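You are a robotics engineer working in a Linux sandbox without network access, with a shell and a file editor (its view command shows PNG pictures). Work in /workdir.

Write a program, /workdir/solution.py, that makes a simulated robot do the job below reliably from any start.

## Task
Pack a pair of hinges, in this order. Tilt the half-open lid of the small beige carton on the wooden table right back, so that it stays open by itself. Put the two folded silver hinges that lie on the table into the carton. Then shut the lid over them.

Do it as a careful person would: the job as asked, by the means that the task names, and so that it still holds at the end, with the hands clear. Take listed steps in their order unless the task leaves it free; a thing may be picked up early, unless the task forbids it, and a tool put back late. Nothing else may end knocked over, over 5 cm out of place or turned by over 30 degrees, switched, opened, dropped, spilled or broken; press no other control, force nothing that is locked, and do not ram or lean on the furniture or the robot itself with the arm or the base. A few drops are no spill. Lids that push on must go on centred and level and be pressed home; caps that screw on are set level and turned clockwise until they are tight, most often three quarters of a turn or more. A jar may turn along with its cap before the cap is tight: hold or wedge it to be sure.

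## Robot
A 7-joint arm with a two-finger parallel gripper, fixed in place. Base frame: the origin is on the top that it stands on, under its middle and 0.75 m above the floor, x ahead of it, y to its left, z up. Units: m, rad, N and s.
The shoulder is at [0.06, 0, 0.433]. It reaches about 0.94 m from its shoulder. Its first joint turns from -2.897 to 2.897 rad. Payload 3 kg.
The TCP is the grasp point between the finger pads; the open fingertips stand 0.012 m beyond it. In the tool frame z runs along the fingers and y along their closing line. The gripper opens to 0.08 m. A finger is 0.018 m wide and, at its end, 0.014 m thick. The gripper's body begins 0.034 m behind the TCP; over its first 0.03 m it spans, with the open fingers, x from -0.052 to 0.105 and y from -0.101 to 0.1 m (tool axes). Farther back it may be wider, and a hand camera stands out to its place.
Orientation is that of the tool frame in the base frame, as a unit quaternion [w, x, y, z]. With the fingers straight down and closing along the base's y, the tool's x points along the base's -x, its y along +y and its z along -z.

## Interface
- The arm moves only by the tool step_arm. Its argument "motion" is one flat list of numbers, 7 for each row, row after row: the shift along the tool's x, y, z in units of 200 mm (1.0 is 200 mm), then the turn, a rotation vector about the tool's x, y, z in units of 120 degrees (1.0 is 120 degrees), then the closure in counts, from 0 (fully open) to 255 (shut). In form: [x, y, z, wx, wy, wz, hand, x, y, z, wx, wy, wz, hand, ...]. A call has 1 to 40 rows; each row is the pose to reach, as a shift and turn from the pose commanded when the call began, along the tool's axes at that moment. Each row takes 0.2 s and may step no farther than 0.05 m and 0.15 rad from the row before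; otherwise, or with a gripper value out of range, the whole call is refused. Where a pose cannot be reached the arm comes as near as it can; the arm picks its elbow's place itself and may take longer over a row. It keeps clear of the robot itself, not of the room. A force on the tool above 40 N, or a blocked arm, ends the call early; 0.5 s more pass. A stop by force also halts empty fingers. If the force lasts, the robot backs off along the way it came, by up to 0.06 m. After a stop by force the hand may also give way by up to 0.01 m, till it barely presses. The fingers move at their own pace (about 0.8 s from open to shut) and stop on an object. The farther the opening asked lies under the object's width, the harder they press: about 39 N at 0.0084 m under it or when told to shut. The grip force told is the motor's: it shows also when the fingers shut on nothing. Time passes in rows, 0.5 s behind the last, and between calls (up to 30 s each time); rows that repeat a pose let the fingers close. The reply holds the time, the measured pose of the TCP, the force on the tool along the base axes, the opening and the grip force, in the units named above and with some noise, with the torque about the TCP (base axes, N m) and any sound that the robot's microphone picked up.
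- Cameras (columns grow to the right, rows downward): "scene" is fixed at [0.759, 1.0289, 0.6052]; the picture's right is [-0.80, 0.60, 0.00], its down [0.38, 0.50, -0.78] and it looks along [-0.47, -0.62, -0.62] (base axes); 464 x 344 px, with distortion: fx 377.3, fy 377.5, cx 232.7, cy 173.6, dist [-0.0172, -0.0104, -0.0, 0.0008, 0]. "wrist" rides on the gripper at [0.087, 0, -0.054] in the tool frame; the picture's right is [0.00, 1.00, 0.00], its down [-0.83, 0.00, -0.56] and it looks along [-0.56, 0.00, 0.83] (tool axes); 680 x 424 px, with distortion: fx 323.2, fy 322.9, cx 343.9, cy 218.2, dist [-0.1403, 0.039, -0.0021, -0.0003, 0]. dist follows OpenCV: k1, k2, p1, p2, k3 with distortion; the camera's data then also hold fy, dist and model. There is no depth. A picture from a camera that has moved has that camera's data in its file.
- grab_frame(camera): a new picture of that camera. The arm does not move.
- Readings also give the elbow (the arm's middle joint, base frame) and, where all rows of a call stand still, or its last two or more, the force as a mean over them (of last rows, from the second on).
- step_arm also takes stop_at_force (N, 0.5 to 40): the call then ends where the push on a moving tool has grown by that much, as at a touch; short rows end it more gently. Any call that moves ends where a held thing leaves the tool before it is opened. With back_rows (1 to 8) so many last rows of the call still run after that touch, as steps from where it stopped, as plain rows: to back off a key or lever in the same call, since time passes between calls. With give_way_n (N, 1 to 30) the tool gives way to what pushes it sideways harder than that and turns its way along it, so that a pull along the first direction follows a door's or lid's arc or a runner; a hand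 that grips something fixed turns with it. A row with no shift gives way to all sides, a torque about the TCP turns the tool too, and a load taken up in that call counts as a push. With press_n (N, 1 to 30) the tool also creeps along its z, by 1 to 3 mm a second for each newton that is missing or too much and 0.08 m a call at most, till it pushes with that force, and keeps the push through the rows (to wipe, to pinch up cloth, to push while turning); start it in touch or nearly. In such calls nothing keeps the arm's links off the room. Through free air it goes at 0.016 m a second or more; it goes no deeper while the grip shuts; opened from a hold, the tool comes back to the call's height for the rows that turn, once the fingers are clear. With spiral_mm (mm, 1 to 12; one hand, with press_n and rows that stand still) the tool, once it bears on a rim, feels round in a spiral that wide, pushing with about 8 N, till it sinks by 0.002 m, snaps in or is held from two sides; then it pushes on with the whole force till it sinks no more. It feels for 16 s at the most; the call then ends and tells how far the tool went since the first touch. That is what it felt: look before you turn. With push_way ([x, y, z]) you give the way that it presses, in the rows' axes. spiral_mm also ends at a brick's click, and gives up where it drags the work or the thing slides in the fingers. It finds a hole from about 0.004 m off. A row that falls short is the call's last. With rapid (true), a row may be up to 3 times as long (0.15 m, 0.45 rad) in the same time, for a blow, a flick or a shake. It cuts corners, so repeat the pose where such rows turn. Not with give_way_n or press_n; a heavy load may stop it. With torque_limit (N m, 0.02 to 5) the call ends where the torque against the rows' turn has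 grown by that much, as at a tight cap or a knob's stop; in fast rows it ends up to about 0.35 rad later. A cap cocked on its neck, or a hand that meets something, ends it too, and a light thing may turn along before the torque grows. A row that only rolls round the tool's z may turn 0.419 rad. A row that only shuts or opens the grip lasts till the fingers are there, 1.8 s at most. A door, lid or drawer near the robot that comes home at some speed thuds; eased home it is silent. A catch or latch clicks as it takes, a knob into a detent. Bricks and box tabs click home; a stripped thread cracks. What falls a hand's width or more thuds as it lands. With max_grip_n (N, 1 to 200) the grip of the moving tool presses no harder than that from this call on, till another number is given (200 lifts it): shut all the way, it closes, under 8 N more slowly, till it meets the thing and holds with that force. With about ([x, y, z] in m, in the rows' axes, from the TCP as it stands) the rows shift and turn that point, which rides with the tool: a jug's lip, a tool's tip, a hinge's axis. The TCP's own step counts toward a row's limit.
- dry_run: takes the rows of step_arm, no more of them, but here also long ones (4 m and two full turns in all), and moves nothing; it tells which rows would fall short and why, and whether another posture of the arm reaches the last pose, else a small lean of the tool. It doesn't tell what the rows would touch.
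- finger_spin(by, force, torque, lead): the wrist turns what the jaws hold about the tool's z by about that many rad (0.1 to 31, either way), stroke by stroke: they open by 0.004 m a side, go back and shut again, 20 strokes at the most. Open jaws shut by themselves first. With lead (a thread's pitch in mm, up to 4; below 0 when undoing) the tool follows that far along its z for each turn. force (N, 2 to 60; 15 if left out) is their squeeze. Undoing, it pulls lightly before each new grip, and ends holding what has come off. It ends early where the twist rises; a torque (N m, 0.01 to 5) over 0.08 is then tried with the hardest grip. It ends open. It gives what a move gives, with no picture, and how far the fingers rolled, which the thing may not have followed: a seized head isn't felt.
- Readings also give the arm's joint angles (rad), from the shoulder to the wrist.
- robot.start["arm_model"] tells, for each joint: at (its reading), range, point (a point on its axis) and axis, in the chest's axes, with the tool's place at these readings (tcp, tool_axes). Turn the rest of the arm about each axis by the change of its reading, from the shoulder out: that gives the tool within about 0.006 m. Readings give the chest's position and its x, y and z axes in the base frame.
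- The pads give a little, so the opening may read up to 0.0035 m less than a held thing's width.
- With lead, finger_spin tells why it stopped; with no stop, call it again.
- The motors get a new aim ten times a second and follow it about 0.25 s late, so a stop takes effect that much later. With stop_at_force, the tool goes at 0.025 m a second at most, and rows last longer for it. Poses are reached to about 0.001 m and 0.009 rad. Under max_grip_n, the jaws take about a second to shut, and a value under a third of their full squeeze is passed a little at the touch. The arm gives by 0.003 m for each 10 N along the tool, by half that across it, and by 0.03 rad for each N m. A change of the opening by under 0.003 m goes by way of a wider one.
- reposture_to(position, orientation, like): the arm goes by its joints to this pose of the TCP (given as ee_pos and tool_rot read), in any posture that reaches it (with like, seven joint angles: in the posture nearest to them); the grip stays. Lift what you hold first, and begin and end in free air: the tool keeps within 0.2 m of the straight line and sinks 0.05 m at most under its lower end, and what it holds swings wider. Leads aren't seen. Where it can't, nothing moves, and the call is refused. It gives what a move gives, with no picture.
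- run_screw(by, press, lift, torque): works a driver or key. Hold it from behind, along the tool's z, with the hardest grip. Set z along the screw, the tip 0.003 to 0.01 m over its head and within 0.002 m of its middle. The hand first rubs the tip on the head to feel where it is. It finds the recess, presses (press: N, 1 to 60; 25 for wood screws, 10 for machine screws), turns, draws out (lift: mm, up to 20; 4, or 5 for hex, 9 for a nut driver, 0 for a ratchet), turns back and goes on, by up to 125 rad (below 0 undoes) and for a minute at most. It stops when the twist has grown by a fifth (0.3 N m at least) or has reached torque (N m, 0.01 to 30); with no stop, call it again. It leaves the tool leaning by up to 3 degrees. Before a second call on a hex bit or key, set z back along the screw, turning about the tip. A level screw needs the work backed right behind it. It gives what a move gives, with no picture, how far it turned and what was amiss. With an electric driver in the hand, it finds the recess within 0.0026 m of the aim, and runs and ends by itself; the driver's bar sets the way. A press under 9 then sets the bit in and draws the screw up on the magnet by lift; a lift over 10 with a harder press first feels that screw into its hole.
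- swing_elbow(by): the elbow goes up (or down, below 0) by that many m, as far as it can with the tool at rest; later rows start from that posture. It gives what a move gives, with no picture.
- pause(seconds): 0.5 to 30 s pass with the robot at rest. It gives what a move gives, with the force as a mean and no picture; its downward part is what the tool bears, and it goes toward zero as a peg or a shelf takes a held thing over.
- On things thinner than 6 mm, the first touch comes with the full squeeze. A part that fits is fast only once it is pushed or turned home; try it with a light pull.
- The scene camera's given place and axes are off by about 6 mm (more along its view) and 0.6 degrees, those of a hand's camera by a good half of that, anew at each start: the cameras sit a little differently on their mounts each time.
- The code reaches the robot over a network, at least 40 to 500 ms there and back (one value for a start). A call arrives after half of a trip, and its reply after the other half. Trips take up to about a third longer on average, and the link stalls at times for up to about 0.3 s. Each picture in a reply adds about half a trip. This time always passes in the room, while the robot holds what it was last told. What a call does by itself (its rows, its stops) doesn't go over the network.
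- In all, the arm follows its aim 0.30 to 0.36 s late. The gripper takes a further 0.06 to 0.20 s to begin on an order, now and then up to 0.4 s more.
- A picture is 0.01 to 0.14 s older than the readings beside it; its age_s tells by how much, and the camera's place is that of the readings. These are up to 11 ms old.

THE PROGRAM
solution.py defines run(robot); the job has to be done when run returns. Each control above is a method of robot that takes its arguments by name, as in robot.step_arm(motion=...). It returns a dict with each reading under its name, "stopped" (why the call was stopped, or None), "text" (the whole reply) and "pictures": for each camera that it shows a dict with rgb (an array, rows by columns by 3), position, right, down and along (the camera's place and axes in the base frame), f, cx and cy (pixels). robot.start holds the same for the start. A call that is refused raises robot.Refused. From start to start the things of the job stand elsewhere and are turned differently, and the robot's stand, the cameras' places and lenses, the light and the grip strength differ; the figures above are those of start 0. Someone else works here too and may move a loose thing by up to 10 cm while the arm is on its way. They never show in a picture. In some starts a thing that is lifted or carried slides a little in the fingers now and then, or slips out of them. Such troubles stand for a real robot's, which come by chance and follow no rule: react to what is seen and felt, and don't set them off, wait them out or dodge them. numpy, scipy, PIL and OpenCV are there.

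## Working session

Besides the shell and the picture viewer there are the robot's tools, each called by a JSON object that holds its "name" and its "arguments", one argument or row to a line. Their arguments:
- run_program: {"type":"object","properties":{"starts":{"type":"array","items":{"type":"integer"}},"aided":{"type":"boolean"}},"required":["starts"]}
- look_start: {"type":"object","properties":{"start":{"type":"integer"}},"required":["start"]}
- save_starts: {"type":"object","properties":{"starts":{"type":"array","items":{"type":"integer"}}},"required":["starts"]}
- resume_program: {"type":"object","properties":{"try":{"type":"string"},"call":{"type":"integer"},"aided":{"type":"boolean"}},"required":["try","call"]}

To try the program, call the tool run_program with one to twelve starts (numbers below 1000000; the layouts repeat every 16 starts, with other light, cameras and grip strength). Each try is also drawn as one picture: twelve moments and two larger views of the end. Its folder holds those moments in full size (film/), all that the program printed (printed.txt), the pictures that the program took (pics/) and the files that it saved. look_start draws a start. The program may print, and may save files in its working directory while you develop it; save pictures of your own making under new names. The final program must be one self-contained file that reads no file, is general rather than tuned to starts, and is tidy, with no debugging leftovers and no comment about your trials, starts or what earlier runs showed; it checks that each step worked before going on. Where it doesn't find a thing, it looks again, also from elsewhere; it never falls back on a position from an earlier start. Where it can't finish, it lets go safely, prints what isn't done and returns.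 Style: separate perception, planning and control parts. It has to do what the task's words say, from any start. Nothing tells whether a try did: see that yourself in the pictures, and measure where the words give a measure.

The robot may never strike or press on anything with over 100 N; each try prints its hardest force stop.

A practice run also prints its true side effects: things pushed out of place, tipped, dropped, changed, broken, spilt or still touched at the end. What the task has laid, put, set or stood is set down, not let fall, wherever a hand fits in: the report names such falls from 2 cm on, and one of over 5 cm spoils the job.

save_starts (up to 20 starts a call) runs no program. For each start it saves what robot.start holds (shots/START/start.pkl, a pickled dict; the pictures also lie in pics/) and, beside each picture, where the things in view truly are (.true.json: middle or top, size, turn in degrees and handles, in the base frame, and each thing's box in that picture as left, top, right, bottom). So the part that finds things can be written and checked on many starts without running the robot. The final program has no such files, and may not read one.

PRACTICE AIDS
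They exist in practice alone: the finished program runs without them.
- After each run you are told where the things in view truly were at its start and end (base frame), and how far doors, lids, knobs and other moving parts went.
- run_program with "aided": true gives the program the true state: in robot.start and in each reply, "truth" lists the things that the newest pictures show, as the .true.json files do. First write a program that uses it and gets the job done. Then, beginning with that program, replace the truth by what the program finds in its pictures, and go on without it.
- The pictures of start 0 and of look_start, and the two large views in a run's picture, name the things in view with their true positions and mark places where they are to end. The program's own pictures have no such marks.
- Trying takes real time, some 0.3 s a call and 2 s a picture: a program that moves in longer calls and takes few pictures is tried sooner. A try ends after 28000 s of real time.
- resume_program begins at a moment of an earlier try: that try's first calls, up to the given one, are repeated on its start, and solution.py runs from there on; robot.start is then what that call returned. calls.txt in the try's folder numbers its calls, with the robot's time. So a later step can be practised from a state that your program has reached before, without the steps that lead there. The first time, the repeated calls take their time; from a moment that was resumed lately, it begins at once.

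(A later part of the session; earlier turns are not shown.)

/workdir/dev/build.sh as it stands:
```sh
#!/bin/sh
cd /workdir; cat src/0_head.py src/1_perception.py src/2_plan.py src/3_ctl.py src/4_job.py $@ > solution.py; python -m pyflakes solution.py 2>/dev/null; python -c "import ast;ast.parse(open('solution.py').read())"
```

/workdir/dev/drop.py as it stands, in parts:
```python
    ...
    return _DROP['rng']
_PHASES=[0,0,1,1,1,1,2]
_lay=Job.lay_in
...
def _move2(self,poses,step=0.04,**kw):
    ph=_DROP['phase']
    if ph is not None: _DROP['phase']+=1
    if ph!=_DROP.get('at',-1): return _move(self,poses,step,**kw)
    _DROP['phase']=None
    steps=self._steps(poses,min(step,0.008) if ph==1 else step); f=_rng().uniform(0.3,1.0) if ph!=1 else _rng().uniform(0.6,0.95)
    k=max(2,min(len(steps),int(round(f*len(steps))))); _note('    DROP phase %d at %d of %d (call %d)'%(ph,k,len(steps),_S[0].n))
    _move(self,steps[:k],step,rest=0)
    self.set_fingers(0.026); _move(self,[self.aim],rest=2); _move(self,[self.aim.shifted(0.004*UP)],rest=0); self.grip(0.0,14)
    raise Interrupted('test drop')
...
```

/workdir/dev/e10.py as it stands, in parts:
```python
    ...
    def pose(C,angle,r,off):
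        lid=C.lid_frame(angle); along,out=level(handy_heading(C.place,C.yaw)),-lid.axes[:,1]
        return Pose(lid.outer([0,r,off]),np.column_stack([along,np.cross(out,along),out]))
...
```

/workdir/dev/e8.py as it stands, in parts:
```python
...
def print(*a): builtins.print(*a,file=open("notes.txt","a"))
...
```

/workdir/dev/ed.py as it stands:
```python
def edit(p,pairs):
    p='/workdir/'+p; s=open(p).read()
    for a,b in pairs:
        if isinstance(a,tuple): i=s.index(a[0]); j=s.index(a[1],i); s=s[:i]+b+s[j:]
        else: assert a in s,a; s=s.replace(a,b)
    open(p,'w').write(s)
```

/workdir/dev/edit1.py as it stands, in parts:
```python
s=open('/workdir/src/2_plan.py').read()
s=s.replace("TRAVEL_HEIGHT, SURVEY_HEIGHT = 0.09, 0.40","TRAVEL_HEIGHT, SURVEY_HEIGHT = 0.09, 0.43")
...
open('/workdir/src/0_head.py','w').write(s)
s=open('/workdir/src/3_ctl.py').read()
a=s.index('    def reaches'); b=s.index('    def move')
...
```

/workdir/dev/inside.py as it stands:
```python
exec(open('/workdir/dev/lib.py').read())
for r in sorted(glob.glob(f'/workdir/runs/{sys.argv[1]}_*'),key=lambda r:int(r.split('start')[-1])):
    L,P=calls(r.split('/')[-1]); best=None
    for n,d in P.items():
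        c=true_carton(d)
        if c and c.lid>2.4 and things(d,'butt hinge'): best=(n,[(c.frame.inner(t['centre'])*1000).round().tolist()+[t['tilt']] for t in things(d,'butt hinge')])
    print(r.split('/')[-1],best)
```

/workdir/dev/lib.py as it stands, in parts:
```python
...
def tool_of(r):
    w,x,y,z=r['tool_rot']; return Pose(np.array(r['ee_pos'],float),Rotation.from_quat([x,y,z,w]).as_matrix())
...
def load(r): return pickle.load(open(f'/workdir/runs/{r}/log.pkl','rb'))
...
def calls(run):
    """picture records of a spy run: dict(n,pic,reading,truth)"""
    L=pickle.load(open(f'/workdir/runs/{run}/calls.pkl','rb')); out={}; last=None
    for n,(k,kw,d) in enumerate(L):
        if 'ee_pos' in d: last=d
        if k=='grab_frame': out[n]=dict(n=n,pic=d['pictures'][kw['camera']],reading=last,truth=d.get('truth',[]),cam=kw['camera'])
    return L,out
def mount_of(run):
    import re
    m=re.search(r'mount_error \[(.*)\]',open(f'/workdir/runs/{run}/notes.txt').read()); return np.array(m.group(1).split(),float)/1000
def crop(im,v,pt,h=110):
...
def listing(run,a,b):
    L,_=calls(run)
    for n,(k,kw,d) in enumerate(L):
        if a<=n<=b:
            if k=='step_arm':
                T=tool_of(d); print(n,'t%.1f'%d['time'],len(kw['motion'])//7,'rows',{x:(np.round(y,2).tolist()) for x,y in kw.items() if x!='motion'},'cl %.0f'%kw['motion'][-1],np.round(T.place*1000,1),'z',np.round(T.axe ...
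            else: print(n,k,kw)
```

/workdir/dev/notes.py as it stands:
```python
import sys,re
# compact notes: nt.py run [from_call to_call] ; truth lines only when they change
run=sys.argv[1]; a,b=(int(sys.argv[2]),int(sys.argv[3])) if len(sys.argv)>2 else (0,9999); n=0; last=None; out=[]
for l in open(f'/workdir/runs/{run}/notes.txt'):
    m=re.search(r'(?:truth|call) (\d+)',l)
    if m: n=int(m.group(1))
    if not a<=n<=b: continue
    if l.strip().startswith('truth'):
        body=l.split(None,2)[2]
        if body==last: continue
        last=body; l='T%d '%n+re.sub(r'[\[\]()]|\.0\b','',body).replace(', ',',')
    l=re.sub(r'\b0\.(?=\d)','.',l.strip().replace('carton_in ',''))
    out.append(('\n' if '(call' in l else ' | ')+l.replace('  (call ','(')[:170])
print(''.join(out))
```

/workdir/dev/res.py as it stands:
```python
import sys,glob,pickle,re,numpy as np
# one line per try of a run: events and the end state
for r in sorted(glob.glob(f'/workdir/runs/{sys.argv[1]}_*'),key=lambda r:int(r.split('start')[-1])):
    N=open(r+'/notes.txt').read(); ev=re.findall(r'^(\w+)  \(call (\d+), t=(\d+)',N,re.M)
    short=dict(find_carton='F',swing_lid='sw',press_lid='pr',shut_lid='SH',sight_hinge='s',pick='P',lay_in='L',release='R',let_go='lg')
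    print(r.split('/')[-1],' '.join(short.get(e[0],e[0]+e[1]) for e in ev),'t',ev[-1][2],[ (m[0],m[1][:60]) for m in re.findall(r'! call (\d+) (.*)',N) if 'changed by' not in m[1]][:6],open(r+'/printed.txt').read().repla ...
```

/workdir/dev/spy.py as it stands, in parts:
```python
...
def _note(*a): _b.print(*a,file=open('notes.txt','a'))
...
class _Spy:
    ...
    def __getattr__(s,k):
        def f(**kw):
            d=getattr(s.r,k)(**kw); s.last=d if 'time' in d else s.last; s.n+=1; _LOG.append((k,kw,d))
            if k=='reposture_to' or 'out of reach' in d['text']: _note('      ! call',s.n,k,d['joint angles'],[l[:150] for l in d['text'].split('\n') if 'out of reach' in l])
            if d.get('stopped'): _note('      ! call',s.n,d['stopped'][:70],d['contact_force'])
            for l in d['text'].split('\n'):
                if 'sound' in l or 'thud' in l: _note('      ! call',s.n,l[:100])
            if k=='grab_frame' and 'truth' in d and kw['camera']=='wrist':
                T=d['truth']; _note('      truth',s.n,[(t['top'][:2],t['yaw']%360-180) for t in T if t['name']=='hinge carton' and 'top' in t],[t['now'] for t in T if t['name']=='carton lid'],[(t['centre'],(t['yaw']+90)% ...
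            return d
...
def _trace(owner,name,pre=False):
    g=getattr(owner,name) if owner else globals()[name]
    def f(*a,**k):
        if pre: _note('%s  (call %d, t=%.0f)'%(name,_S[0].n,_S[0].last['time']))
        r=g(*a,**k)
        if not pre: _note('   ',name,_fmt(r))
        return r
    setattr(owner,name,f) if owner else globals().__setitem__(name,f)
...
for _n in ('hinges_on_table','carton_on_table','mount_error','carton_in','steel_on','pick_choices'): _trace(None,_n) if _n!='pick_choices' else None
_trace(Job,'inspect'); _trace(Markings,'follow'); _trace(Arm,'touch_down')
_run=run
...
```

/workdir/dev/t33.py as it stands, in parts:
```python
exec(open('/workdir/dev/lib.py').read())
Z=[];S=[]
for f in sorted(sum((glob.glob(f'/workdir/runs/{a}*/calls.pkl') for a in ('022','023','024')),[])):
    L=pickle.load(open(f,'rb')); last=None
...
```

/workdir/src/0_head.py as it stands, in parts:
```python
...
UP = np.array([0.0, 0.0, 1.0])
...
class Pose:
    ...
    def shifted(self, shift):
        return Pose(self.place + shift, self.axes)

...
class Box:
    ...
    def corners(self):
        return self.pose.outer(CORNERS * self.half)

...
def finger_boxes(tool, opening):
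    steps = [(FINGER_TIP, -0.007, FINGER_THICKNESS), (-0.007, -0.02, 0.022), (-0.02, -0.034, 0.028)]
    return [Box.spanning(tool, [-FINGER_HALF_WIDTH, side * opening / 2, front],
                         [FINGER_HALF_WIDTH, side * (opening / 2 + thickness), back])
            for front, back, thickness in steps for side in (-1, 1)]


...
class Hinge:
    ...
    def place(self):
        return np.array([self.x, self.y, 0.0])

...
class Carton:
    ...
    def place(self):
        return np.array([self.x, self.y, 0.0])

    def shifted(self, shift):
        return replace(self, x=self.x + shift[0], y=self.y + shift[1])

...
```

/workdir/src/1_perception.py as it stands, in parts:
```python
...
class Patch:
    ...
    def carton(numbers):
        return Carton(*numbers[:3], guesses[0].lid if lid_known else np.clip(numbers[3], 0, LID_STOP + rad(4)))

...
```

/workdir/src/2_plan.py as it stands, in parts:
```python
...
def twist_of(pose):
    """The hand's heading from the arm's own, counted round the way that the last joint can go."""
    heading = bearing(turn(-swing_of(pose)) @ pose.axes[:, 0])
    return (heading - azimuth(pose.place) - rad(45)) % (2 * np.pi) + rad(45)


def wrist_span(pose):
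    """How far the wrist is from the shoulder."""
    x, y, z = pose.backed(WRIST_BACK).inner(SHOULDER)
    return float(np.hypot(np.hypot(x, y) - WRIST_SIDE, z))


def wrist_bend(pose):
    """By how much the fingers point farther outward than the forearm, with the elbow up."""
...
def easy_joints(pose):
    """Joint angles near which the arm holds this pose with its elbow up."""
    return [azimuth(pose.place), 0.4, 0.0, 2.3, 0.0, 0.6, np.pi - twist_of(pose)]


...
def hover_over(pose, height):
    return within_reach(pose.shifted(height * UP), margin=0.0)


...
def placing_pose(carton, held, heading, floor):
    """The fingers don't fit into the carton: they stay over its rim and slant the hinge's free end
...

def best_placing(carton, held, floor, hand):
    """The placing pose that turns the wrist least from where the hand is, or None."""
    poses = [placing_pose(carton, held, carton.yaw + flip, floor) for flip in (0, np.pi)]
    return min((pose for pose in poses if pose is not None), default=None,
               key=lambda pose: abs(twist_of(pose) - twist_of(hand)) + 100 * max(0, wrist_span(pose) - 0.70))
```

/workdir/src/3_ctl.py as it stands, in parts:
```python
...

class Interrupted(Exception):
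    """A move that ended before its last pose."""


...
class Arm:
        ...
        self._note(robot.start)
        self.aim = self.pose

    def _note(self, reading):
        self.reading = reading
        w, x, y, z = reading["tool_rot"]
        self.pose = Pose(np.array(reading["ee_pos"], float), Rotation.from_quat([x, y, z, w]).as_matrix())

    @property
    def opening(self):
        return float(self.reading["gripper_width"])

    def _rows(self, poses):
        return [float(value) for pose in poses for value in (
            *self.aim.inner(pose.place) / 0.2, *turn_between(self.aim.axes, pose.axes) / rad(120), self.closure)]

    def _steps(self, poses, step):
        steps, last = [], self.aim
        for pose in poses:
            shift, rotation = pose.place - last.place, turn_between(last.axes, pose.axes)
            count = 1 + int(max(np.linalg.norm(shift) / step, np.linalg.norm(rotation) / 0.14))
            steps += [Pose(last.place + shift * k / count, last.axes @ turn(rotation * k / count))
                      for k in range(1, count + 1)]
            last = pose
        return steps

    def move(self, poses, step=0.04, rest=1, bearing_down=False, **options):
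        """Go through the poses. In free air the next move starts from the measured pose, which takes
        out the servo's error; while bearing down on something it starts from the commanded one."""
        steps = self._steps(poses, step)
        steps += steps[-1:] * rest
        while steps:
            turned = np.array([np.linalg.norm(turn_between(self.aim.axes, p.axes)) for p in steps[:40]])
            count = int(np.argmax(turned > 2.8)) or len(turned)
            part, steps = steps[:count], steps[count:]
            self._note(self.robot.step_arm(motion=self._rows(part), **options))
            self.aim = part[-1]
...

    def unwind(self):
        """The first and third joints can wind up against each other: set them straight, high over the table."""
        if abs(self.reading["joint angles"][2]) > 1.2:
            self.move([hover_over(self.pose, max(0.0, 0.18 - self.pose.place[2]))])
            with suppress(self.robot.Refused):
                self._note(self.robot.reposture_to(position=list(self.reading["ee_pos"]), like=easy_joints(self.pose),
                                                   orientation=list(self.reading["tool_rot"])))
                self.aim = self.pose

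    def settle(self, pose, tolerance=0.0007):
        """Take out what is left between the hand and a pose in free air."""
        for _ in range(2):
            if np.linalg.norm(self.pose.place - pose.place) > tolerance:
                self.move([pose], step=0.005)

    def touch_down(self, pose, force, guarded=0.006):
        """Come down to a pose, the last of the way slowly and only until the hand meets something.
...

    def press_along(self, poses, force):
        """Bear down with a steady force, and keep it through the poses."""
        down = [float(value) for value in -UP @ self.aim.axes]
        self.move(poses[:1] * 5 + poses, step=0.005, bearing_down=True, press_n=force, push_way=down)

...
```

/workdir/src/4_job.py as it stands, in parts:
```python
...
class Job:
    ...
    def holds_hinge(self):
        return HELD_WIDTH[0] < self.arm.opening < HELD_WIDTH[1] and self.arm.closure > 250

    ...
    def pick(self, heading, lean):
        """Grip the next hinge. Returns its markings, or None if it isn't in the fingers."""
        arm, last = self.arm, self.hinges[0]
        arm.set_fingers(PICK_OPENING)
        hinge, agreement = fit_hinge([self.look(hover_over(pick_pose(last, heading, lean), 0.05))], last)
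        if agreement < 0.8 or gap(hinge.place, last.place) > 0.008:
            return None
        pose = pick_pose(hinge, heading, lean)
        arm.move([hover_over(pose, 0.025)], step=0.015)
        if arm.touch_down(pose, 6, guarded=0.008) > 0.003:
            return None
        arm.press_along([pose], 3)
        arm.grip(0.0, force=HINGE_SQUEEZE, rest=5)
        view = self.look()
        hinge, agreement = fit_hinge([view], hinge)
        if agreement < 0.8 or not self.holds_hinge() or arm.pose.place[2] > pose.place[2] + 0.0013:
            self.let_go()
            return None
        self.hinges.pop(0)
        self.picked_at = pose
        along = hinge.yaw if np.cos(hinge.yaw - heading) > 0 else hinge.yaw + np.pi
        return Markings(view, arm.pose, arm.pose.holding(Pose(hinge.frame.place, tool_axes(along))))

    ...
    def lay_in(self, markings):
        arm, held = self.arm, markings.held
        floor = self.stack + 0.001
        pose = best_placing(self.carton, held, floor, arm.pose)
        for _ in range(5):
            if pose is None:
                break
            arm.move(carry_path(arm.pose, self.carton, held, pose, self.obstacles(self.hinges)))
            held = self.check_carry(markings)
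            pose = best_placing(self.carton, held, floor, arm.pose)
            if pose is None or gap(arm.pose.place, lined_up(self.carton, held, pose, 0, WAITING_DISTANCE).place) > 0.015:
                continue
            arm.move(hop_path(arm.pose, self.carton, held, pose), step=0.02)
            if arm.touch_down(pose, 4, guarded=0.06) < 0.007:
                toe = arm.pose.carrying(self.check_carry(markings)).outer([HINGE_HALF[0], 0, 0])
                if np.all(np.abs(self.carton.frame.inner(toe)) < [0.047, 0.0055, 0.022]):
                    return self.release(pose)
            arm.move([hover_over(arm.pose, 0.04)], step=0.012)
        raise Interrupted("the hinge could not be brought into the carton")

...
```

```bash
cd /workdir && cat > dev/t34.py <<'E'
exec(open('/workdir/dev/lib.py').read())
import re
rows=[]
for f in sorted(sum((glob.glob(f'/workdir/runs/{a}*/calls.pkl') for a in sys.argv[1:]),[])):
    run=f.split('/')[-2]; L=pickle.load(open(f,'rb'))
    for m in re.findall(r'lay_in  \(call (\d+)',open(f.replace('calls.pkl','notes.txt')).read()):
        n=int(m); seq=[L[k][2] for k in range(n-1,min(n+5,len(L))) if L[k][0]=='step_arm']
        if len(seq)<4: continue
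        a,b=seq[0],seq[3]; A,B=tool_of(a),tool_of(b)
        rows.append((np.degrees(twist_of(A)),np.degrees(wrist_bend(A)),*a['joint angles'][4:6],np.degrees(twist_of(B)),np.degrees(wrist_bend(B)),*b['joint angles'][4:6],run[-7:]))
for r in sorted(rows):
    if abs(r[2])>1.2 or abs(r[6])>1.2 or r[7]<-0.4 or r[3]<-.4: print('%.0f %.0f j5 %.1f j6 %.2f -> %.0f %.0f j5 %.1f j6 %.2f %s'%r)
print(len(rows))
E
python dev/t34.py 021 022 023 024
```

```text
71 -41 j5 0.1 j6 0.72 -> 184 28 j5 -0.6 j6 -0.54 start31
87 -34 j5 0.2 j6 0.60 -> 185 26 j5 -0.4 j6 -0.47 start28
97 16 j5 -0.5 j6 -0.27 -> 179 25 j5 -0.7 j6 -0.53 start30
114 25 j5 -2.2 j6 1.15 -> 179 28 j5 -2.3 j6 0.80 start36
114 -41 j5 -0.5 j6 0.78 -> 179 23 j5 -2.1 j6 0.20 start17
114 -41 j5 -0.4 j6 0.76 -> 180 28 j5 -2.4 j6 0.20 _start1
114 25 j5 -2.2 j6 1.13 -> 179 21 j5 -2.1 j6 0.79 _start4
115 26 j5 -2.2 j6 1.12 -> 180 26 j5 -2.2 j6 0.80 start20
172 23 j5 -0.5 j6 -0.43 -> 184 25 j5 -0.5 j6 -0.47 start31
180 -18 j5 -0.5 j6 0.36 -> 180 25 j5 -0.5 j6 -0.47 start55
193 -18 j5 -1.0 j6 0.52 -> 180 27 j5 -2.3 j6 0.21 start39
211 -19 j5 -0.7 j6 0.46 -> 179 27 j5 -0.5 j6 -0.50 start11
212 -19 j5 -0.9 j6 0.53 -> 179 25 j5 -0.7 j6 -0.55 start27
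217 21 j5 -2.0 j6 0.22 -> 185 27 j5 -2.3 j6 0.19 start28
225 -46 j5 -0.5 j6 0.86 -> 179 27 j5 -0.4 j6 -0.50 start29
226 -36 j5 -1.0 j6 0.88 -> 179 26 j5 -2.2 j6 0.25 start46
226 -36 j5 -0.8 j6 0.79 -> 179 24 j5 -0.8 j6 -0.52 start30
234 8 j5 -1.5 j6 0.18 -> 180 15 j5 -0.9 j6 -0.27 start18
235 -15 j5 -1.4 j6 0.55 -> 180 -2 j5 -1.0 j6 0.18 start39
235 11 j5 -1.5 j6 0.42 -> 181 9 j5 -1.1 j6 -0.09 start23
236 11 j5 -1.5 j6 0.42 -> 180 6 j5 -1.1 j6 -0.01 _start7
246 -12 j5 -1.2 j6 0.53 -> 180 26 j5 -0.8 j6 -0.57 start23
246 -12 j5 -1.2 j6 0.54 -> 193 -12 j5 -1.0 j6 0.44 start39
247 -12 j5 -1.2 j6 0.53 -> 180 22 j5 -2.2 j6 0.12 _start7
252 12 j5 -1.7 j6 0.41 -> 177 28 j5 -2.2 j6 0.36 start26
253 12 j5 -1.7 j6 0.38 -> 180 30 j5 -2.3 j6 0.33 start42
270 13 j5 -1.6 j6 0.33 -> 181 17 j5 -1.9 j6 0.08 start22
292 -9 j5 -1.3 j6 0.48 -> 361 -55 j5 -0.7 j6 1.16 start48
323 29 j5 -0.6 j6 -0.57 -> 362 -50 j5 -0.5 j6 0.97 _start8
323 29 j5 -2.2 j6 0.33 -> 360 -60 j5 -0.6 j6 1.18 start24
325 3 j5 -1.6 j6 0.55 -> 361 -51 j5 -0.9 j6 1.15 start45
326 3 j5 -1.4 j6 0.38 -> 360 -40 j5 -0.8 j6 0.92 start29
330 5 j5 -1.7 j6 0.72 -> 361 -25 j5 -1.2 j6 0.88 start42
331 5 j5 -1.6 j6 0.50 -> 357 -50 j5 -0.8 j6 1.09 start26
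339 23 j5 -2.1 j6 0.52 -> 361 -46 j5 -0.8 j6 1.06 _start1
339 23 j5 -2.1 j6 0.57 -> 360 -38 j5 -1.0 j6 0.97 start17
342 27 j5 -2.3 j6 0.18 -> 365 -9 j5 -2.8 j6 -0.57 start48
347 25 j5 -0.8 j6 -0.53 -> 359 -40 j5 -0.6 j6 0.80 start46
348 26 j5 -2.3 j6 0.14 -> 359 -11 j5 -2.9 j6 -0.57 start46
351 4 j5 -1.5 j6 0.31 -> 361 -42 j5 -0.8 j6 0.93 start45
362 0 j5 -1.6 j6 0.57 -> 360 -51 j5 -0.9 j6 1.16 start19
66
```

```bash
cd /workdir && python - <<'E'
exec(open('dev/ed.py').read())
edit('src/3_ctl.py',[(('    def unwind(self):','    def settle('),'''    @property
    def wrist_flipped(self):
        """With its fifth joint wound this far, the wrist can hardly bend inward."""
        return abs(self.reading["joint angles"][4]) > 2.0

    def unwind(self):
        """The arm's rolling joints can wind up against each other: set them straight, high over the table."""
        angles = self.reading["joint angles"]
        if abs(angles[2]) < 1.2 and abs(angles[4]) < 2.5:
            return
        high = hover_over(self.pose, max(0.0, 0.18 - self.pose.place[2]))
        for _ in range(4):
            with suppress(FellShort):
                self.move([high] if self.pose.place[2] < 0.15 else [])
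        x, y, z, w = Rotation.from_matrix(high.axes).as_quat().tolist()
        with suppress(self.robot.Refused):
            self._note(self.robot.reposture_to(position=high.place.tolist(), orientation=[w, x, y, z],
                                               like=easy_joints(high)))
            self.aim = self.pose

'''),
('''    def press_along(self''','''    def skim_table(self):
        """Bring the fingertips just clear of the table: on it they jam as they shut, and any higher
        they miss a thin thing's lower edge. Returns whether they are there."""
        for _ in range(8):
            height = min(box.corners()[:, 2].min() for box in finger_boxes(self.pose, self.opening))
            push = self.reading.get("mean force", self.reading["contact_force"])[2]
            if SKIM[0] < height < SKIM[1] and push < 1.0:
                return True
            self.aim = self.pose
            self.move([self.pose.shifted((np.mean(SKIM) - height + GIVE * max(0.0, push - 0.5)) * UP)], rest=2)
        return False

    def press_along(self'''),
('''class Interrupted(Exception):''','''SKIM, GIVE = (0.00045, 0.00115), 0.0003


class Interrupted(Exception):''')])
edit('src/2_plan.py',[(('def best_placing(',"               key=lambda pose: abs(twist_of(pose) - twist_of(hand))"),'''def best_placing(carton, held, floor, hand, bent_outward):
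    """The placing pose that turns the wrist least from where the hand is, or None."""
    def cost(pose):
        return (abs(twist_of(pose) - twist_of(hand)) + 100 * max(0, wrist_span(pose) - 0.70)
                + 10 * (bent_outward and wrist_bend(pose) < 0))

    poses = [placing_pose(carton, held, carton.yaw + flip, floor) for flip in (0, np.pi)]
    return min((pose for pose in poses if pose is not None), key=cost, default=None)
'''),("               key=lambda pose: abs(twist_of(pose) - twist_of(hand)) + 100 * max(0, wrist_span(pose) - 0.70))\n","")])
edit('src/4_job.py',[('''        if arm.touch_down(pose, 6, guarded=0.008) > 0.003:
            return None
        arm.press_along([pose], 3)
''','''        if arm.touch_down(hover_over(pose, np.mean(SKIM)), 6, guarded=0.008) > 0.0025 or not arm.skim_table():
            return None
'''),(' or not self.holds_hinge() or arm.pose.place[2] > pose.place[2] + 0.0013:',' or not self.holds_hinge():'),
('best_placing(self.carton, held, floor, arm.pose)','best_placing(self.carton, held, floor, arm.pose, arm.wrist_flipped)')])
edit('dev/spy.py',[("_trace(Arm,'touch_down')","_trace(Arm,'touch_down'); _trace(Arm,'skim_table')")])
E
tail -12 src/2_plan.py; python - <<'E'
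import pickle
L=pickle.load(open('/workdir/runs/024_start46/calls.pkl','rb')); print([k for k in L[45][2]])
E
for s in 45 46; do python dev/notes.py 024_start$s 85 135 | grep -o "DROP[^|]*\|T[0-9]* [^|]*\|inspect[^|]*" | head -8; done
```

```text
    corner = start.shifted(max(0.0, over.place[2] - start.place[2]) * UP)
    return [corner, corner, over]


def best_placing(carton, held, floor, hand, bent_outward):
    """The placing pose that turns the wrist least from where the hand is, or None."""
    def cost(pose):
        return (abs(twist_of(pose) - twist_of(hand)) + 100 * max(0, wrist_span(pose) - 0.70)
                + 10 * (bent_outward and wrist_bend(pose) < 0))

    poses = [placing_pose(carton, held, carton.yaw + flip, floor) for flip in (0, np.pi)]
    return min((pose for pose in poses if pose is not None), key=cost, default=None)
['stopped', 'text', 'time', 'ee_pos', 'tool_rot', 'contact_force', 'mean force', 'torque', 'gripper_width', 'gripper_force', 'joint angles', 'elbow', "joints allow a turn about the tool's z of", 'chest position', 'chest axes', 'truth', 'pictures']
T92 .423,.356,45 150 .603,.493,.003,89,0,.423,.358,.004,46,0
T94 .423,.356,45 150 .383,.397,.013,45,0,.423,.358,.004,46,0 
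DROP phase 1 at 9 of 13 (call 94)
T101 .423,.356,45 150 .391,.389,.003,43,180,.423,.358,.004,46,0 
inspect H(.3925,.3875,43.0)
T117 .423,.356,45 150 .371,.404,.003,43,180,.423,.358,.004,46,0 
inspect H(.3729,.4032,43.3)
T132 .423,.356,45 150 .372,.404,.003,44,180,.423,.358,.004,46,0
T91 .385,.322,45 150 .384,.322,.004,44,0,.253,.297,.003,46,0
T93 .385,.322,45 150 .384,.322,.004,44,0,.343,.362,.017,46,5 
T96 .385,.322,45 150 .384,.322,.004,44,0,.385,.322,.036,45,11 
T104 .385,.322,45 150 .384,.322,.004,44,0,.252,.298,.003,46,0 
inspect H(.2506,.2986,45.9)
T126 .385,.322,45 150 .384,.322,.004,44,0,.251,.299,.003,45,0
T128 .385,.322,45 150 .384,.322,.004,44,0,.344,.363,.016,45,5 
T131 .385,.322,45 150 .384,.322,.004,44,0,.389,.325,.029,45,29 
```

```bash
cd /workdir && python - <<'E'
exec(open('dev/ed.py').read())
edit('src/3_ctl.py',[('''self.reading.get("mean force", self.reading["contact_force"])[2]''','''self.reading["contact_force"][2]''')])
E
sed -i 's/_PHASES=\[0,0,1,1,1,1,2\]/_PHASES=[1]/; s/uniform(0.6,0.95)/uniform(0.68,0.92)/' dev/drop.py; dev/build.sh dev/spy.py dev/drop.py
```

```text
(no output)
```

{"name": "run_program", "arguments": {
  "starts": [39,45,48,32,55,33,44,46],
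  "aided": true
}}

```text
start 39: the program ran to its end; ended at 281 s after 135 calls; force stops 0; side effects: none; picture: runs/025_start39/film.png
truly, at the start (base frame, m): carton lid middle [0.431, 0.347, 0.045], turned to 65.0 degrees (shut 0.0, open 150.0); butt hinge middle [0.364, 0.392, 0.003], turned 32.0 degrees; hinge carton top [0.424, 0.354, 0.001], turned -135.0 degrees; butt hinge middle [0.191, 0.277, 0.003], turned 35.0 degrees; hinge leaf middle [0.19, 0.276, 0.005], turned to 180.0 degrees (shut 180.0, open 0.0); hinge leaf middle [0.363, 0.392, 0.005], turned to 180.0 degrees (shut 180.0, open 0.0); hinge carton middle [0.424, 0.354, 0.014], turned -135.0 degrees
truly, at the end (base frame, m): carton lid middle [0.42, 0.36, 0.027], turned to -0.0 degrees (shut 0.0, open 150.0); hinge carton top [0.422, 0.358, 0.001], turned -135.0 degrees; hinge carton middle [0.422, 0.358, 0.014], turned -135.0 degrees; twin electrodes middle [0.561, 0.005, 0.135], slid to -0.0 (shut 0.0, open 0.031); welding shuttle middle [0.507, 0.002, 0.028], slid to 0.0 (shut 0.0, open 0.105)
truly, parts that move: carton lid turns from 0 (shut) to 150 (open) degrees: 65 at the start, -0 to 150 on the way, -0 at the end; hinge leaf turns from 180 (shut) to 0 (open) degrees: 180 at the start, 180 to 180 on the way, 180 at the end; hinge leaf turns from 180 (shut) to 0 (open) degrees: 180 at the start, 180 to 180 on the way, 180 at the end; twin electrodes slides from 0 (shut) to 31 (open) mm: -0 at the start, -0 to -0 on the way, -0 at the end; welding shuttle slides from 0 (shut) to 105 (open) mm: 0 at the start, 0 to 0 on the way, 0 at the end; hinge leaf turns from 180 (shut) to 0 (open) degrees: 179.9 at the start, 179.9 to 179.9 on the way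, 179.9 at the end; hinge leaf turns from 180 (shut) to 0 (open) degrees: 179.8 at the start, 179.8 to 179.8 on the way, 179.8 at the end; hinge leaf turns from 180 (shut) to 0 (open) degrees: 179.8 at the start, 179.8 to 179.8 on the way, 179.8 at the end
Trying again: stopped in row 25: the held thing left the tool; the commanded pose is now the measured one
Both hinges are in the carton and its lid is shut.

start 45: the program ran to its end; ended at 397 s after 168 calls; force stops 2, the hardest at 40 N; side effects: none; picture: runs/025_start45/film.png
truly, at the start (base frame, m): carton lid middle [0.431, 0.347, 0.045], turned to 65.0 degrees (shut 0.0, open 150.0); butt hinge middle [0.602, 0.493, 0.003], turned -2.0 degrees; hinge carton top [0.424, 0.354, 0.001], turned -135.0 degrees; butt hinge middle [0.375, 0.407, 0.003], turned 109.0 degrees; hinge carton middle [0.424, 0.354, 0.014], turned -135.0 degrees; hinge leaf middle [0.376, 0.406, 0.005], turned to 180.0 degrees (shut 180.0, open 0.0); twin electrodes middle [0.561, 0.005, 0.135], slid to -0.0 (shut 0.0, open 0.031); hinge leaf middle [0.6, 0.493, 0.005], turned to 180.0 degrees (shut 180.0, open 0.0); welding shuttle middle [0.507, 0.002, 0.028], slid to 0.0 (shut 0.0, open 0.105)
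truly, at the end (base frame, m): carton lid middle [0.421, 0.358, 0.027], turned to -0.0 degrees (shut 0.0, open 150.0); hinge carton top [0.422, 0.357, 0.001], turned -135.0 degrees; hinge carton middle [0.422, 0.357, 0.014], turned -135.0 degrees; twin electrodes middle [0.561, 0.005, 0.135], slid to -0.0 (shut 0.0, open 0.031); welding shuttle middle [0.507, 0.002, 0.028], slid to 0.0 (shut 0.0, open 0.105)
truly, parts that move: carton lid turns from 0 (shut) to 150 (open) degrees: 65 at the start, -0 to 150 on the way, -0 at the end; hinge leaf turns from 180 (shut) to 0 (open) degrees: 180 at the start, 180 to 180 on the way, 180 at the end; twin electrodes slides from 0 (shut) to 31 (open) mm: -0 at the start, -0 to -0 on the way, -0 at the end; hinge leaf turns from 180 (shut) to 0 (open) degrees: 180 at the start, 180 to 180 on the way, 180 at the end; welding shuttle slides from 0 (shut) to 105 (open) mm: 0 at the start, 0 to 0 on the way, 0 at the end; hinge leaf turns from 180 (shut) to 0 (open) degrees: 180 at the start, 180 to 180 on the way, 180 at the end; hinge leaf turns from 180 (shut) to 0 (open) degrees: 180 at the start, 180 to 180 on the way, 180 at the end; hinge leaf turns from 180 (shut) to 0 (open) degrees: 179.9 at the start, 179.9 to 179.9 on the way, 179.9 at the end
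Trying again: test drop
Trying again: stopped in row 13: the force on the tool passed its limit at 40 N (the readings are from after the stop); the commanded pose is now the measured one
Trying again: stopped in row 12: the force on the tool passed its limit at 40 N (the readings are from after the stop); the commanded pose is now the measured one
Both hinges are in the carton and its lid is shut.

start 48: the program ran to its end; ended at 385 s after 166 calls; force stops 0; side effects: none; picture: runs/025_start48/film.png
truly, at the start (base frame, m): carton lid middle [0.431, 0.347, 0.045], turned to 65.0 degrees (shut 0.0, open 150.0); butt hinge middle [0.605, 0.628, 0.003], turned -40.0 degrees; hinge carton top [0.424, 0.354, 0.001], turned -135.0 degrees; butt hinge middle [0.376, 0.435, 0.003], turned -101.0 degrees; twin electrodes middle [0.561, 0.005, 0.135], slid to -0.0 (shut 0.0, open 0.031); welding shuttle middle [0.507, 0.002, 0.028], slid to 0.0 (shut 0.0, open 0.105); bench welder main switch middle [0.479, -0.149, 0.106], turned to 0.0 degrees (shut 0.0, open 90.0); bench welder heat dial middle [0.43, -0.197, 0.106], turned to 0.0 degrees (shut -50.0, open 50.0); bench welder weld button middle [0.474, -0.247, 0.211], slid to -0.0 (shut 0.0, open 0.005); hinge carton middle [0.424, 0.354, 0.014], turned -135.0 degrees; steel flap blank middle [0.318, -0.141, 0.001], turned -114.0 degrees; hinge leaf middle [0.377, 0.437, 0.005], turned to 180.0 degrees (shut 180.0, open 0.0)
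truly, at the end (base frame, m): carton lid middle [0.413, 0.367, 0.027], turned to -0.0 degrees (shut 0.0, open 150.0); hinge carton top [0.415, 0.365, 0.001], turned -138.0 degrees; hinge carton middle [0.415, 0.365, 0.014], turned -138.0 degrees; welding shuttle middle [0.507, 0.002, 0.028], slid to 0.0 (shut 0.0, open 0.105)
truly, parts that move: carton lid turns from 0 (shut) to 150 (open) degrees: 65 at the start, -0 to 150 on the way, -0 at the end; twin electrodes slides from 0 (shut) to 31 (open) mm: -0 at the start, -0 to -0 on the way, -0 at the end; welding shuttle slides from 0 (shut) to 105 (open) mm: 0 at the start, 0 to 0 on the way, 0 at the end; bench welder main switch turns from 0 (shut) to 90 (open) degrees: 0 at the start, 0 to 0 on the way, 0 at the end; bench welder heat dial turns from -50 (shut) to 50 (open) degrees: 0 at the start, 0 to 0 on the way, 0 at the end; bench welder weld button slides from 0 (shut) to 5 (open) mm: -0 at the start, -0 to -0 on the way, -0 at the end; hinge leaf turns from 180 (shut) to 0 (open) degrees: 180 at the start, 180 to 180 on the way, 180 at the end; hinge leaf turns from 180 (shut) to 0 (open) degrees: 180 at the start, 180 to 180 on the way, 180 at the end
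Trying again: test drop
Both hinges are in the carton and its lid is shut.

start 32: the program ran to its end; ended at 365 s after 154 calls; force stops 0; side effects: none; picture: runs/025_start32/film.png
truly, at the start (base frame, m): carton lid middle [0.431, 0.347, 0.045], turned to 65.0 degrees (shut 0.0, open 150.0); butt hinge middle [0.605, 0.628, 0.003], turned -41.0 degrees; hinge carton top [0.424, 0.354, 0.001], turned -135.0 degrees; butt hinge middle [0.376, 0.435, 0.003], turned -101.0 degrees; hinge leaf middle [0.377, 0.437, 0.005], turned to 180.0 degrees (shut 180.0, open 0.0); hinge carton middle [0.424, 0.354, 0.014], turned -135.0 degrees
truly, at the end (base frame, m): carton lid middle [0.419, 0.359, 0.027], turned to -0.0 degrees (shut 0.0, open 150.0); hinge carton top [0.421, 0.357, 0.001], turned -136.0 degrees; hinge carton middle [0.421, 0.357, 0.014], turned -136.0 degrees; twin electrodes middle [0.561, 0.005, 0.135], slid to -0.0 (shut 0.0, open 0.031); welding shuttle middle [0.507, 0.002, 0.028], slid to 0.0 (shut 0.0, open 0.105)
truly, parts that move: carton lid turns from 0 (shut) to 150 (open) degrees: 65 at the start, -0 to 150 on the way, -0 at the end; hinge leaf turns from 180 (shut) to 0 (open) degrees: 180 at the start, 180 to 180 on the way, 180 at the end; hinge leaf turns from 180 (shut) to 0 (open) degrees: 180 at the start, 180 to 180 on the way, 180 at the end; hinge leaf turns from 180 (shut) to 0 (open) degrees: 180 at the start, 180 to 180 on the way, 180 at the end; twin electrodes slides from 0 (shut) to 31 (open) mm: -0 at the start, -0 to -0 on the way, -0 at the end; welding shuttle slides from 0 (shut) to 105 (open) mm: 0 at the start, 0 to 0 on the way, 0 at the end; hinge leaf turns from 180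 (shut) to 0 (open) degrees: 180 at the start, 180 to 180 on the way, 180 at the end; hinge leaf turns from 180 (shut) to 0 (open) degrees: 180 at the start, 180 to 180 on the way, 180 at the end
Trying again: test drop
Both hinges are in the carton and its lid is shut.

start 55: the program ran to its end; ended at 215 s after 98 calls; force stops 0; side effects: none; picture: runs/025_start55/film.png
truly, at the start (base frame, m): carton lid middle [0.431, 0.347, 0.045], turned to 65.0 degrees (shut 0.0, open 150.0); butt hinge middle [0.364, 0.392, 0.003], turned 32.0 degrees; hinge carton top [0.424, 0.354, 0.001], turned -135.0 degrees; butt hinge middle [0.191, 0.277, 0.003], turned 35.0 degrees; twin electrodes middle [0.561, 0.005, 0.135], slid to -0.0 (shut 0.0, open 0.031); welding shuttle middle [0.507, 0.002, 0.028], slid to 0.0 (shut 0.0, open 0.105); hinge carton middle [0.424, 0.354, 0.014], turned -135.0 degrees; bench welder main switch middle [0.479, -0.149, 0.106], turned to 0.0 degrees (shut 0.0, open 90.0); hinge leaf middle [0.363, 0.392, 0.005], turned to 180.0 degrees (shut 180.0, open 0.0); bench welder weld button middle [0.474, -0.247, 0.211], slid to -0.0 (shut 0.0, open 0.005); bench welder heat dial middle [0.43, -0.197, 0.106], turned to 0.0 degrees (shut -50.0, open 50.0)
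truly, at the end (base frame, m): carton lid middle [0.42, 0.358, 0.027], turned to -0.0 degrees (shut 0.0, open 150.0); hinge carton top [0.421, 0.357, 0.001], turned -135.0 degrees; hinge carton middle [0.421, 0.357, 0.014], turned -135.0 degrees; welding shuttle middle [0.507, 0.002, 0.028], slid to 0.0 (shut 0.0, open 0.105)
truly, parts that move: carton lid turns from 0 (shut) to 150 (open) degrees: 65 at the start, -0 to 150 on the way, -0 at the end; twin electrodes slides from 0 (shut) to 31 (open) mm: -0 at the start, -0 to -0 on the way, -0 at the end; welding shuttle slides from 0 (shut) to 105 (open) mm: 0 at the start, 0 to 0 on the way, 0 at the end; bench welder main switch turns from 0 (shut) to 90 (open) degrees: 0 at the start, 0 to 0 on the way, 0 at the end; hinge leaf turns from 180 (shut) to 0 (open) degrees: 180 at the start, 180 to 180 on the way, 180 at the end; bench welder weld button slides from 0 (shut) to 5 (open) mm: -0 at the start, -0 to -0 on the way, -0 at the end; bench welder heat dial turns from -50 (shut) to 50 (open) degrees: 0 at the start, 0 to 0 on the way, 0 at the end; hinge leaf turns from 180 (shut) to 0 (open) degrees: 180 at the start, 180 to 180 on the way, 180 at the end
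Trying again: test drop
Both hinges are in the carton and its lid is shut.

start 33: the program ran to its end; ended at 242 s after 99 calls; force stops 0; side effects: none; picture: runs/025_start33/film.png
truly, at the start (base frame, m): carton lid middle [0.395, 0.312, 0.045], turned to 65.0 degrees (shut 0.0, open 150.0); butt hinge middle [0.561, 0.489, 0.003], turned 66.0 degrees; hinge carton top [0.389, 0.318, 0.001], turned -135.0 degrees; butt hinge middle [0.27, 0.301, 0.003], turned 125.0 degrees; hinge leaf middle [0.271, 0.299, 0.005], turned to 180.0 degrees (shut 180.0, open 0.0); hinge carton middle [0.389, 0.318, 0.014], turned -135.0 degrees
truly, at the end (base frame, m): carton lid middle [0.382, 0.326, 0.027], turned to -0.0 degrees (shut 0.0, open 150.0); hinge carton top [0.384, 0.324, 0.001], turned -134.0 degrees; hinge carton middle [0.384, 0.324, 0.014], turned -134.0 degrees; welding shuttle middle [0.472, -0.033, 0.028], slid to 0.0 (shut 0.0, open 0.105)
truly, parts that move: carton lid turns from 0 (shut) to 150 (open) degrees: 65 at the start, -0 to 150 on the way, -0 at the end; hinge leaf turns from 180 (shut) to 0 (open) degrees: 180 at the start, 180 to 180 on the way, 180 at the end; hinge leaf turns from 180 (shut) to 0 (open) degrees: 180 at the start, 180 to 180 on the way, 180 at the end; hinge leaf turns from 180 (shut) to 0 (open) degrees: 180 at the start, 180 to 180 on the way, 180 at the end; twin electrodes slides from 0 (shut) to 31 (open) mm: -0 at the start, -0 to -0 on the way, -0 at the end; welding shuttle slides from 0 (shut) to 105 (open) mm: 0 at the start, 0 to 0 on the way, 0 at the end; hinge leaf turns from 180 (shut) to 0 (open) degrees: 180 at the start, 180 to 180 on the way, 180 at the end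; hinge leaf turns from 180 (shut) to 0 (open) degrees: 180 at the start, 180 to 180 on the way, 180 at the end
Trying again: test drop
Both hinges are in the carton and its lid is shut.

start 44: the program ran to its end; ended at 264 s after 127 calls; force stops 0; side effects: none; picture: runs/025_start44/film.png
truly, at the start (base frame, m): carton lid middle [0.55, -0.059, 0.045], turned to 65.0 degrees (shut 0.0, open 150.0); butt hinge middle [0.742, -0.14, 0.003], turned 163.0 degrees; hinge carton top [0.55, -0.05, 0.001], turned 180.0 degrees; butt hinge middle [0.3, 0.01, 0.003], turned 134.0 degrees; twin electrodes middle [0.4, -0.393, 0.135], slid to -0.0 (shut 0.0, open 0.031); bench welder main switch middle [0.233, -0.444, 0.106], turned to 0.0 degrees (shut 0.0, open 90.0); welding shuttle middle [0.36, -0.357, 0.028], slid to 0.0 (shut 0.0, open 0.105); steel flap blank middle [0.125, -0.325, 0.001], turned -159.0 degrees; hinge leaf middle [0.301, 0.009, 0.005], turned to 180.0 degrees (shut 180.0, open 0.0); steel flap blank middle [0.026, -0.292, 0.001], turned 167.0 degrees; hinge carton middle [0.55, -0.05, 0.014], turned 180.0 degrees
truly, at the end (base frame, m): carton lid middle [0.55, -0.043, 0.027], turned to -0.0 degrees (shut 0.0, open 150.0); hinge carton top [0.55, -0.045, 0.001], turned 180.0 degrees; hinge carton middle [0.55, -0.045, 0.014], turned 180.0 degrees; twin electrodes middle [0.4, -0.393, 0.135], slid to -0.0 (shut 0.0, open 0.031); welding shuttle middle [0.36, -0.357, 0.028], slid to 0.0 (shut 0.0, open 0.105)
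truly, parts that move: carton lid turns from 0 (shut) to 150 (open) degrees: 65 at the start, -0 to 150 on the way, -0 at the end; twin electrodes slides from 0 (shut) to 31 (open) mm: -0 at the start, -0 to -0 on the way, -0 at the end; bench welder main switch turns from 0 (shut) to 90 (open) degrees: 0 at the start, 0 to 0 on the way, 0 at the end; welding shuttle slides from 0 (shut) to 105 (open) mm: 0 at the start, 0 to 0 on the way, 0 at the end; hinge leaf turns from 180 (shut) to 0 (open) degrees: 180 at the start, 180 to 180 on the way, 180 at the end; hinge leaf turns from 180 (shut) to 0 (open) degrees: 180 at the start, 180 to 180 on the way, 180 at the end; hinge leaf turns from 180 (shut) to 0 (open) degrees: 180 at the start, 171.2 to 180 on the way, 171.2 at the end; hinge leaf turns from 180 (shut) to 0 (open) degrees: 180 at the start, 180 to 180 on the way, 180 at the end
Trying again: test drop
Trying again: stopped in row 4: the held thing left the tool; the commanded pose is now the measured one
Both hinges are in the carton and its lid is shut.

start 46: the program ran to its end; ended at 243 s after 97 calls; force stops 0; side effects: none; picture: runs/025_start46/film.png
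truly, at the start (base frame, m): carton lid middle [0.395, 0.312, 0.045], turned to 65.0 degrees (shut 0.0, open 150.0); butt hinge middle [0.474, 0.501, 0.003], turned 9.0 degrees; hinge carton top [0.389, 0.318, 0.001], turned -135.0 degrees; butt hinge middle [0.335, 0.179, 0.003], turned -145.0 degrees; twin electrodes middle [0.525, -0.03, 0.135], slid to -0.0 (shut 0.0, open 0.031); welding shuttle middle [0.472, -0.033, 0.028], slid to 0.0 (shut 0.0, open 0.105); hinge leaf middle [0.336, 0.18, 0.005], turned to 180.0 degrees (shut 180.0, open 0.0); bench welder main switch middle [0.443, -0.184, 0.106], turned to 0.0 degrees (shut 0.0, open 90.0); hinge carton middle [0.389, 0.318, 0.014], turned -135.0 degrees; bench welder heat dial middle [0.395, -0.232, 0.106], turned to 0.0 degrees (shut -50.0, open 50.0)
truly, at the end (base frame, m): carton lid middle [0.383, 0.324, 0.027], turned to -0.0 degrees (shut 0.0, open 150.0); hinge carton top [0.384, 0.323, 0.001], turned -135.0 degrees; hinge carton middle [0.384, 0.323, 0.014], turned -135.0 degrees; twin electrodes middle [0.525, -0.03, 0.135], slid to -0.0 (shut 0.0, open 0.031); welding shuttle middle [0.472, -0.033, 0.028], slid to 0.0 (shut 0.0, open 0.105)
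truly, parts that move: carton lid turns from 0 (shut) to 150 (open) degrees: 65 at the start, -0 to 150 on the way, -0 at the end; twin electrodes slides from 0 (shut) to 31 (open) mm: -0 at the start, -0 to -0 on the way, -0 at the end; welding shuttle slides from 0 (shut) to 105 (open) mm: 0 at the start, 0 to 0 on the way, 0 at the end; hinge leaf turns from 180 (shut) to 0 (open) degrees: 180 at the start, 180 to 180 on the way, 180 at the end; bench welder main switch turns from 0 (shut) to 90 (open) degrees: 0 at the start, 0 to 0 on the way, 0 at the end; bench welder heat dial turns from -50 (shut) to 50 (open) degrees: 0 at the start, 0 to 0 on the way, 0 at the end; hinge leaf turns from 180 (shut) to 0 (open) degrees: 180 at the start, 180 to 180 on the way, 180 at the end; hinge leaf turns from 180 (shut) to 0 (open) degrees: 180 at the start, 180 to 180 on the way, 180 at the end
Trying again: test drop
Both hinges are in the carton and its lid is shut.
```

```bash
cd /workdir && python dev/res.py 025 | sed 's/\[(.*//; s/\[\].*//'; python dev/inside.py 025; python dev/inhand.py 025 | grep -v "dz [01-]* leaf 180 | t+[0-9]* dx [01-]* dz [01-]* leaf 180$" | cut -c1-150; grep -h skim runs/025*/notes.txt | sort | uniq -c; python dev/notes.py 025_start45 70 150 | cut -c1-900
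```

```text
025_start32 F sw pr s P L R s P s P L lg s drag104 s P L R SH SH lg t 357 
025_start33 F sw pr s P L R s P L lg s feel_in_carton76 SH SH lg t 238 
025_start39 F sw pr s P L R s P L lg s drag79 s P L R SH SH lg t 274 
025_start44 F sw pr s P L lg s feel_in_carton58 s P L lg s P L R SH SH lg t 256 
025_start45 F sw pr s P L R s P L lg s drag85 lg s drag101 lg s drag117 s P L R SH SH lg t 390 
025_start46 F sw pr s P L R s P L lg s feel_in_carton76 SH SH lg t 236 
025_start48 F sw pr s P L R s P s P s P s P L lg s feel_in_carton141 SH SH lg t 377 
025_start55 F sw pr s P L R s P L lg s feel_in_carton75 SH SH lg t 208 
025_start32 (145, [[1.0, 3.0, 9.0, 180], [4.0, 1.0, 4.0, 0]])
025_start33 (88, [[-2.0, 1.0, 4.0, 0], [-1.0, -4.0, 9.0, 180]])
025_start39 (124, [[0.0, 0.0, 4.0, 0], [1.0, -2.0, 9.0, 0]])
025_start44 (117, [[1.0, 2.0, 4.0, 180], [-5.0, -1.0, 9.0, 0]])
025_start45 (157, [[-4.0, -3.0, 9.0, 0], [1.0, 0.0, 4.0, 0]])
025_start46 (88, [[-1.0, -1.0, 4.0, 0], [1.0, -5.0, 9.0, 180]])
025_start48 (155, [[-3.0, -2.0, 9.0, 180], [1.0, -3.0, 4.0, 0]])
025_start55 (87, [[-1.0, -2.0, 9.0, 180], [-3.0, -1.0, 4.0, 0]])
025_start32 88 lean 15: | t+6 dx -0 dz 1 leaf 180
025_start33 46 lean 5: | t+5 dx -0 dz -0 leaf 180 | t+12 dx -0 dz 1 leaf 176
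025_start33 66 lean 5: | t+9 dx -0 dz 1 leaf 180
025_start39 68 lean 15: SLIP t+6
025_start44 49 lean 5: | t+9 dx -0 dz -0 leaf 180
025_start44 80 lean 5: SLIP t+2
025_start44 102 lean 5: | t+4 dx -0 dz 0 leaf 171 | t+10 dx 0 dz 0 leaf 171
025_start45 70 lean -0: | t+5 dx -1 dz 0 leaf 180
025_start45 142 lean 20: | t+5 dx -1 dz -0 leaf 176 | t+12 dx -0 dz 0 leaf 176
025_start46 67 lean 5: | t+9 dx -0 dz 1 leaf 176
025_start48 131 lean 15: | t+6 dx -0 dz 0 leaf 180
025_start55 48 lean 15: | t+6 dx -1 dz 1 leaf 174 | t+12 dx -0 dz 1 leaf 174
025_start55 66 lean 5: | t+5 dx 0 dz 0 leaf 180
      4     skim_table False
     20     skim_table True
 | T70 .423,.356,44 150 .602,.493,.003,88,0,.424,.357,.004,45,0
lay_in(70, t=150) | T72 .423,.356,44 150 .385,.399,.016,44,0,.424,.357,.004,45,0 | follow [P(.0270,-.0010,.0095 p-2) .761] | C(.4239,.3550,44.0,lid 150.0)
DROP phase 1 at 9 of 13 (call 72)
let_go(76, t=165)
sight_hinge(77, t=167) | T79 .423,.356,44 150 .401,.383,.003,37,0,.424,.357,.004,45,0 | C(.4243,.3542,44.5,lid 150.0) | inspect H(.4002,.3833,37.0)
drag(85, t=182) | ! call 91 stopped in row 5: the force on the tool changed by as much as was aske [.3, -.6, -.2] | touch_down .0016 | ! call 92 stopped in row 13: the force on the tool passed its limit at 40 N (the [1.2, -.9, .7]
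let_go(92, t=208)
sight_hinge(93, t=210) | T95 .423,.356,44 150 .409,.389,.003,37,0,.424,.357,.004,45,0 | C(.4240,.3545,44.4,lid 150.0) | inspect H(.4083,.3896,36.9)
drag(101, t=227) | ! call 107 stopped in row 4: the force on the tool changed by as much as was aske [-.1, .0, .3] | touch_down .0012 | ! call 108 stopped in row 12: the force on the tool passed its limit at 40 N (the [.3, .6, .5]
let_go(108, t=255)
sight_hinge(109, t=257) | T111 .423,.356,44 150 .418,.397,.003,37,0,.424,.357,.004,45,0 | C(.4244,.3544,44.5,lid 150.0) | inspect H(.4179,.3972,37.0)
drag(117, t=273) | touch_down .001
sight_hinge(125, t=304) | T127 .423,.356,44 150 .437,.412,.003,37,0,.424,.357,.004,45,0 | C(.4246,.3544,44.4,lid 150.0) | inspect H(.4370,.4127,36.9)
pick(133, t=320) | touch_down -5.45e-05 | skim_table True | T142 .423,.356,44 150 .437,.412,.003,37,1,.424,.357,.004,45,0 176
lay_in(142, t=336) | T144 .423,.356,44 150 .385,.395,.026,44,20,.424,.357,.004,45,0 175.9 | follow [P(.0256,.0001,.0234 p20) .902] | C(.4239,.3549,43.7,lid 150.0) | touch_down .000961 | T147 .423,.356,44 150 .421,.352,.026,43,22,.424,.357,.004,45,0 175.9 | follow [P(.0256,.0000,.0227 p20) .866] | C(.4241,.3546,44.4,lid 150.0)
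release(147, t=348)
```

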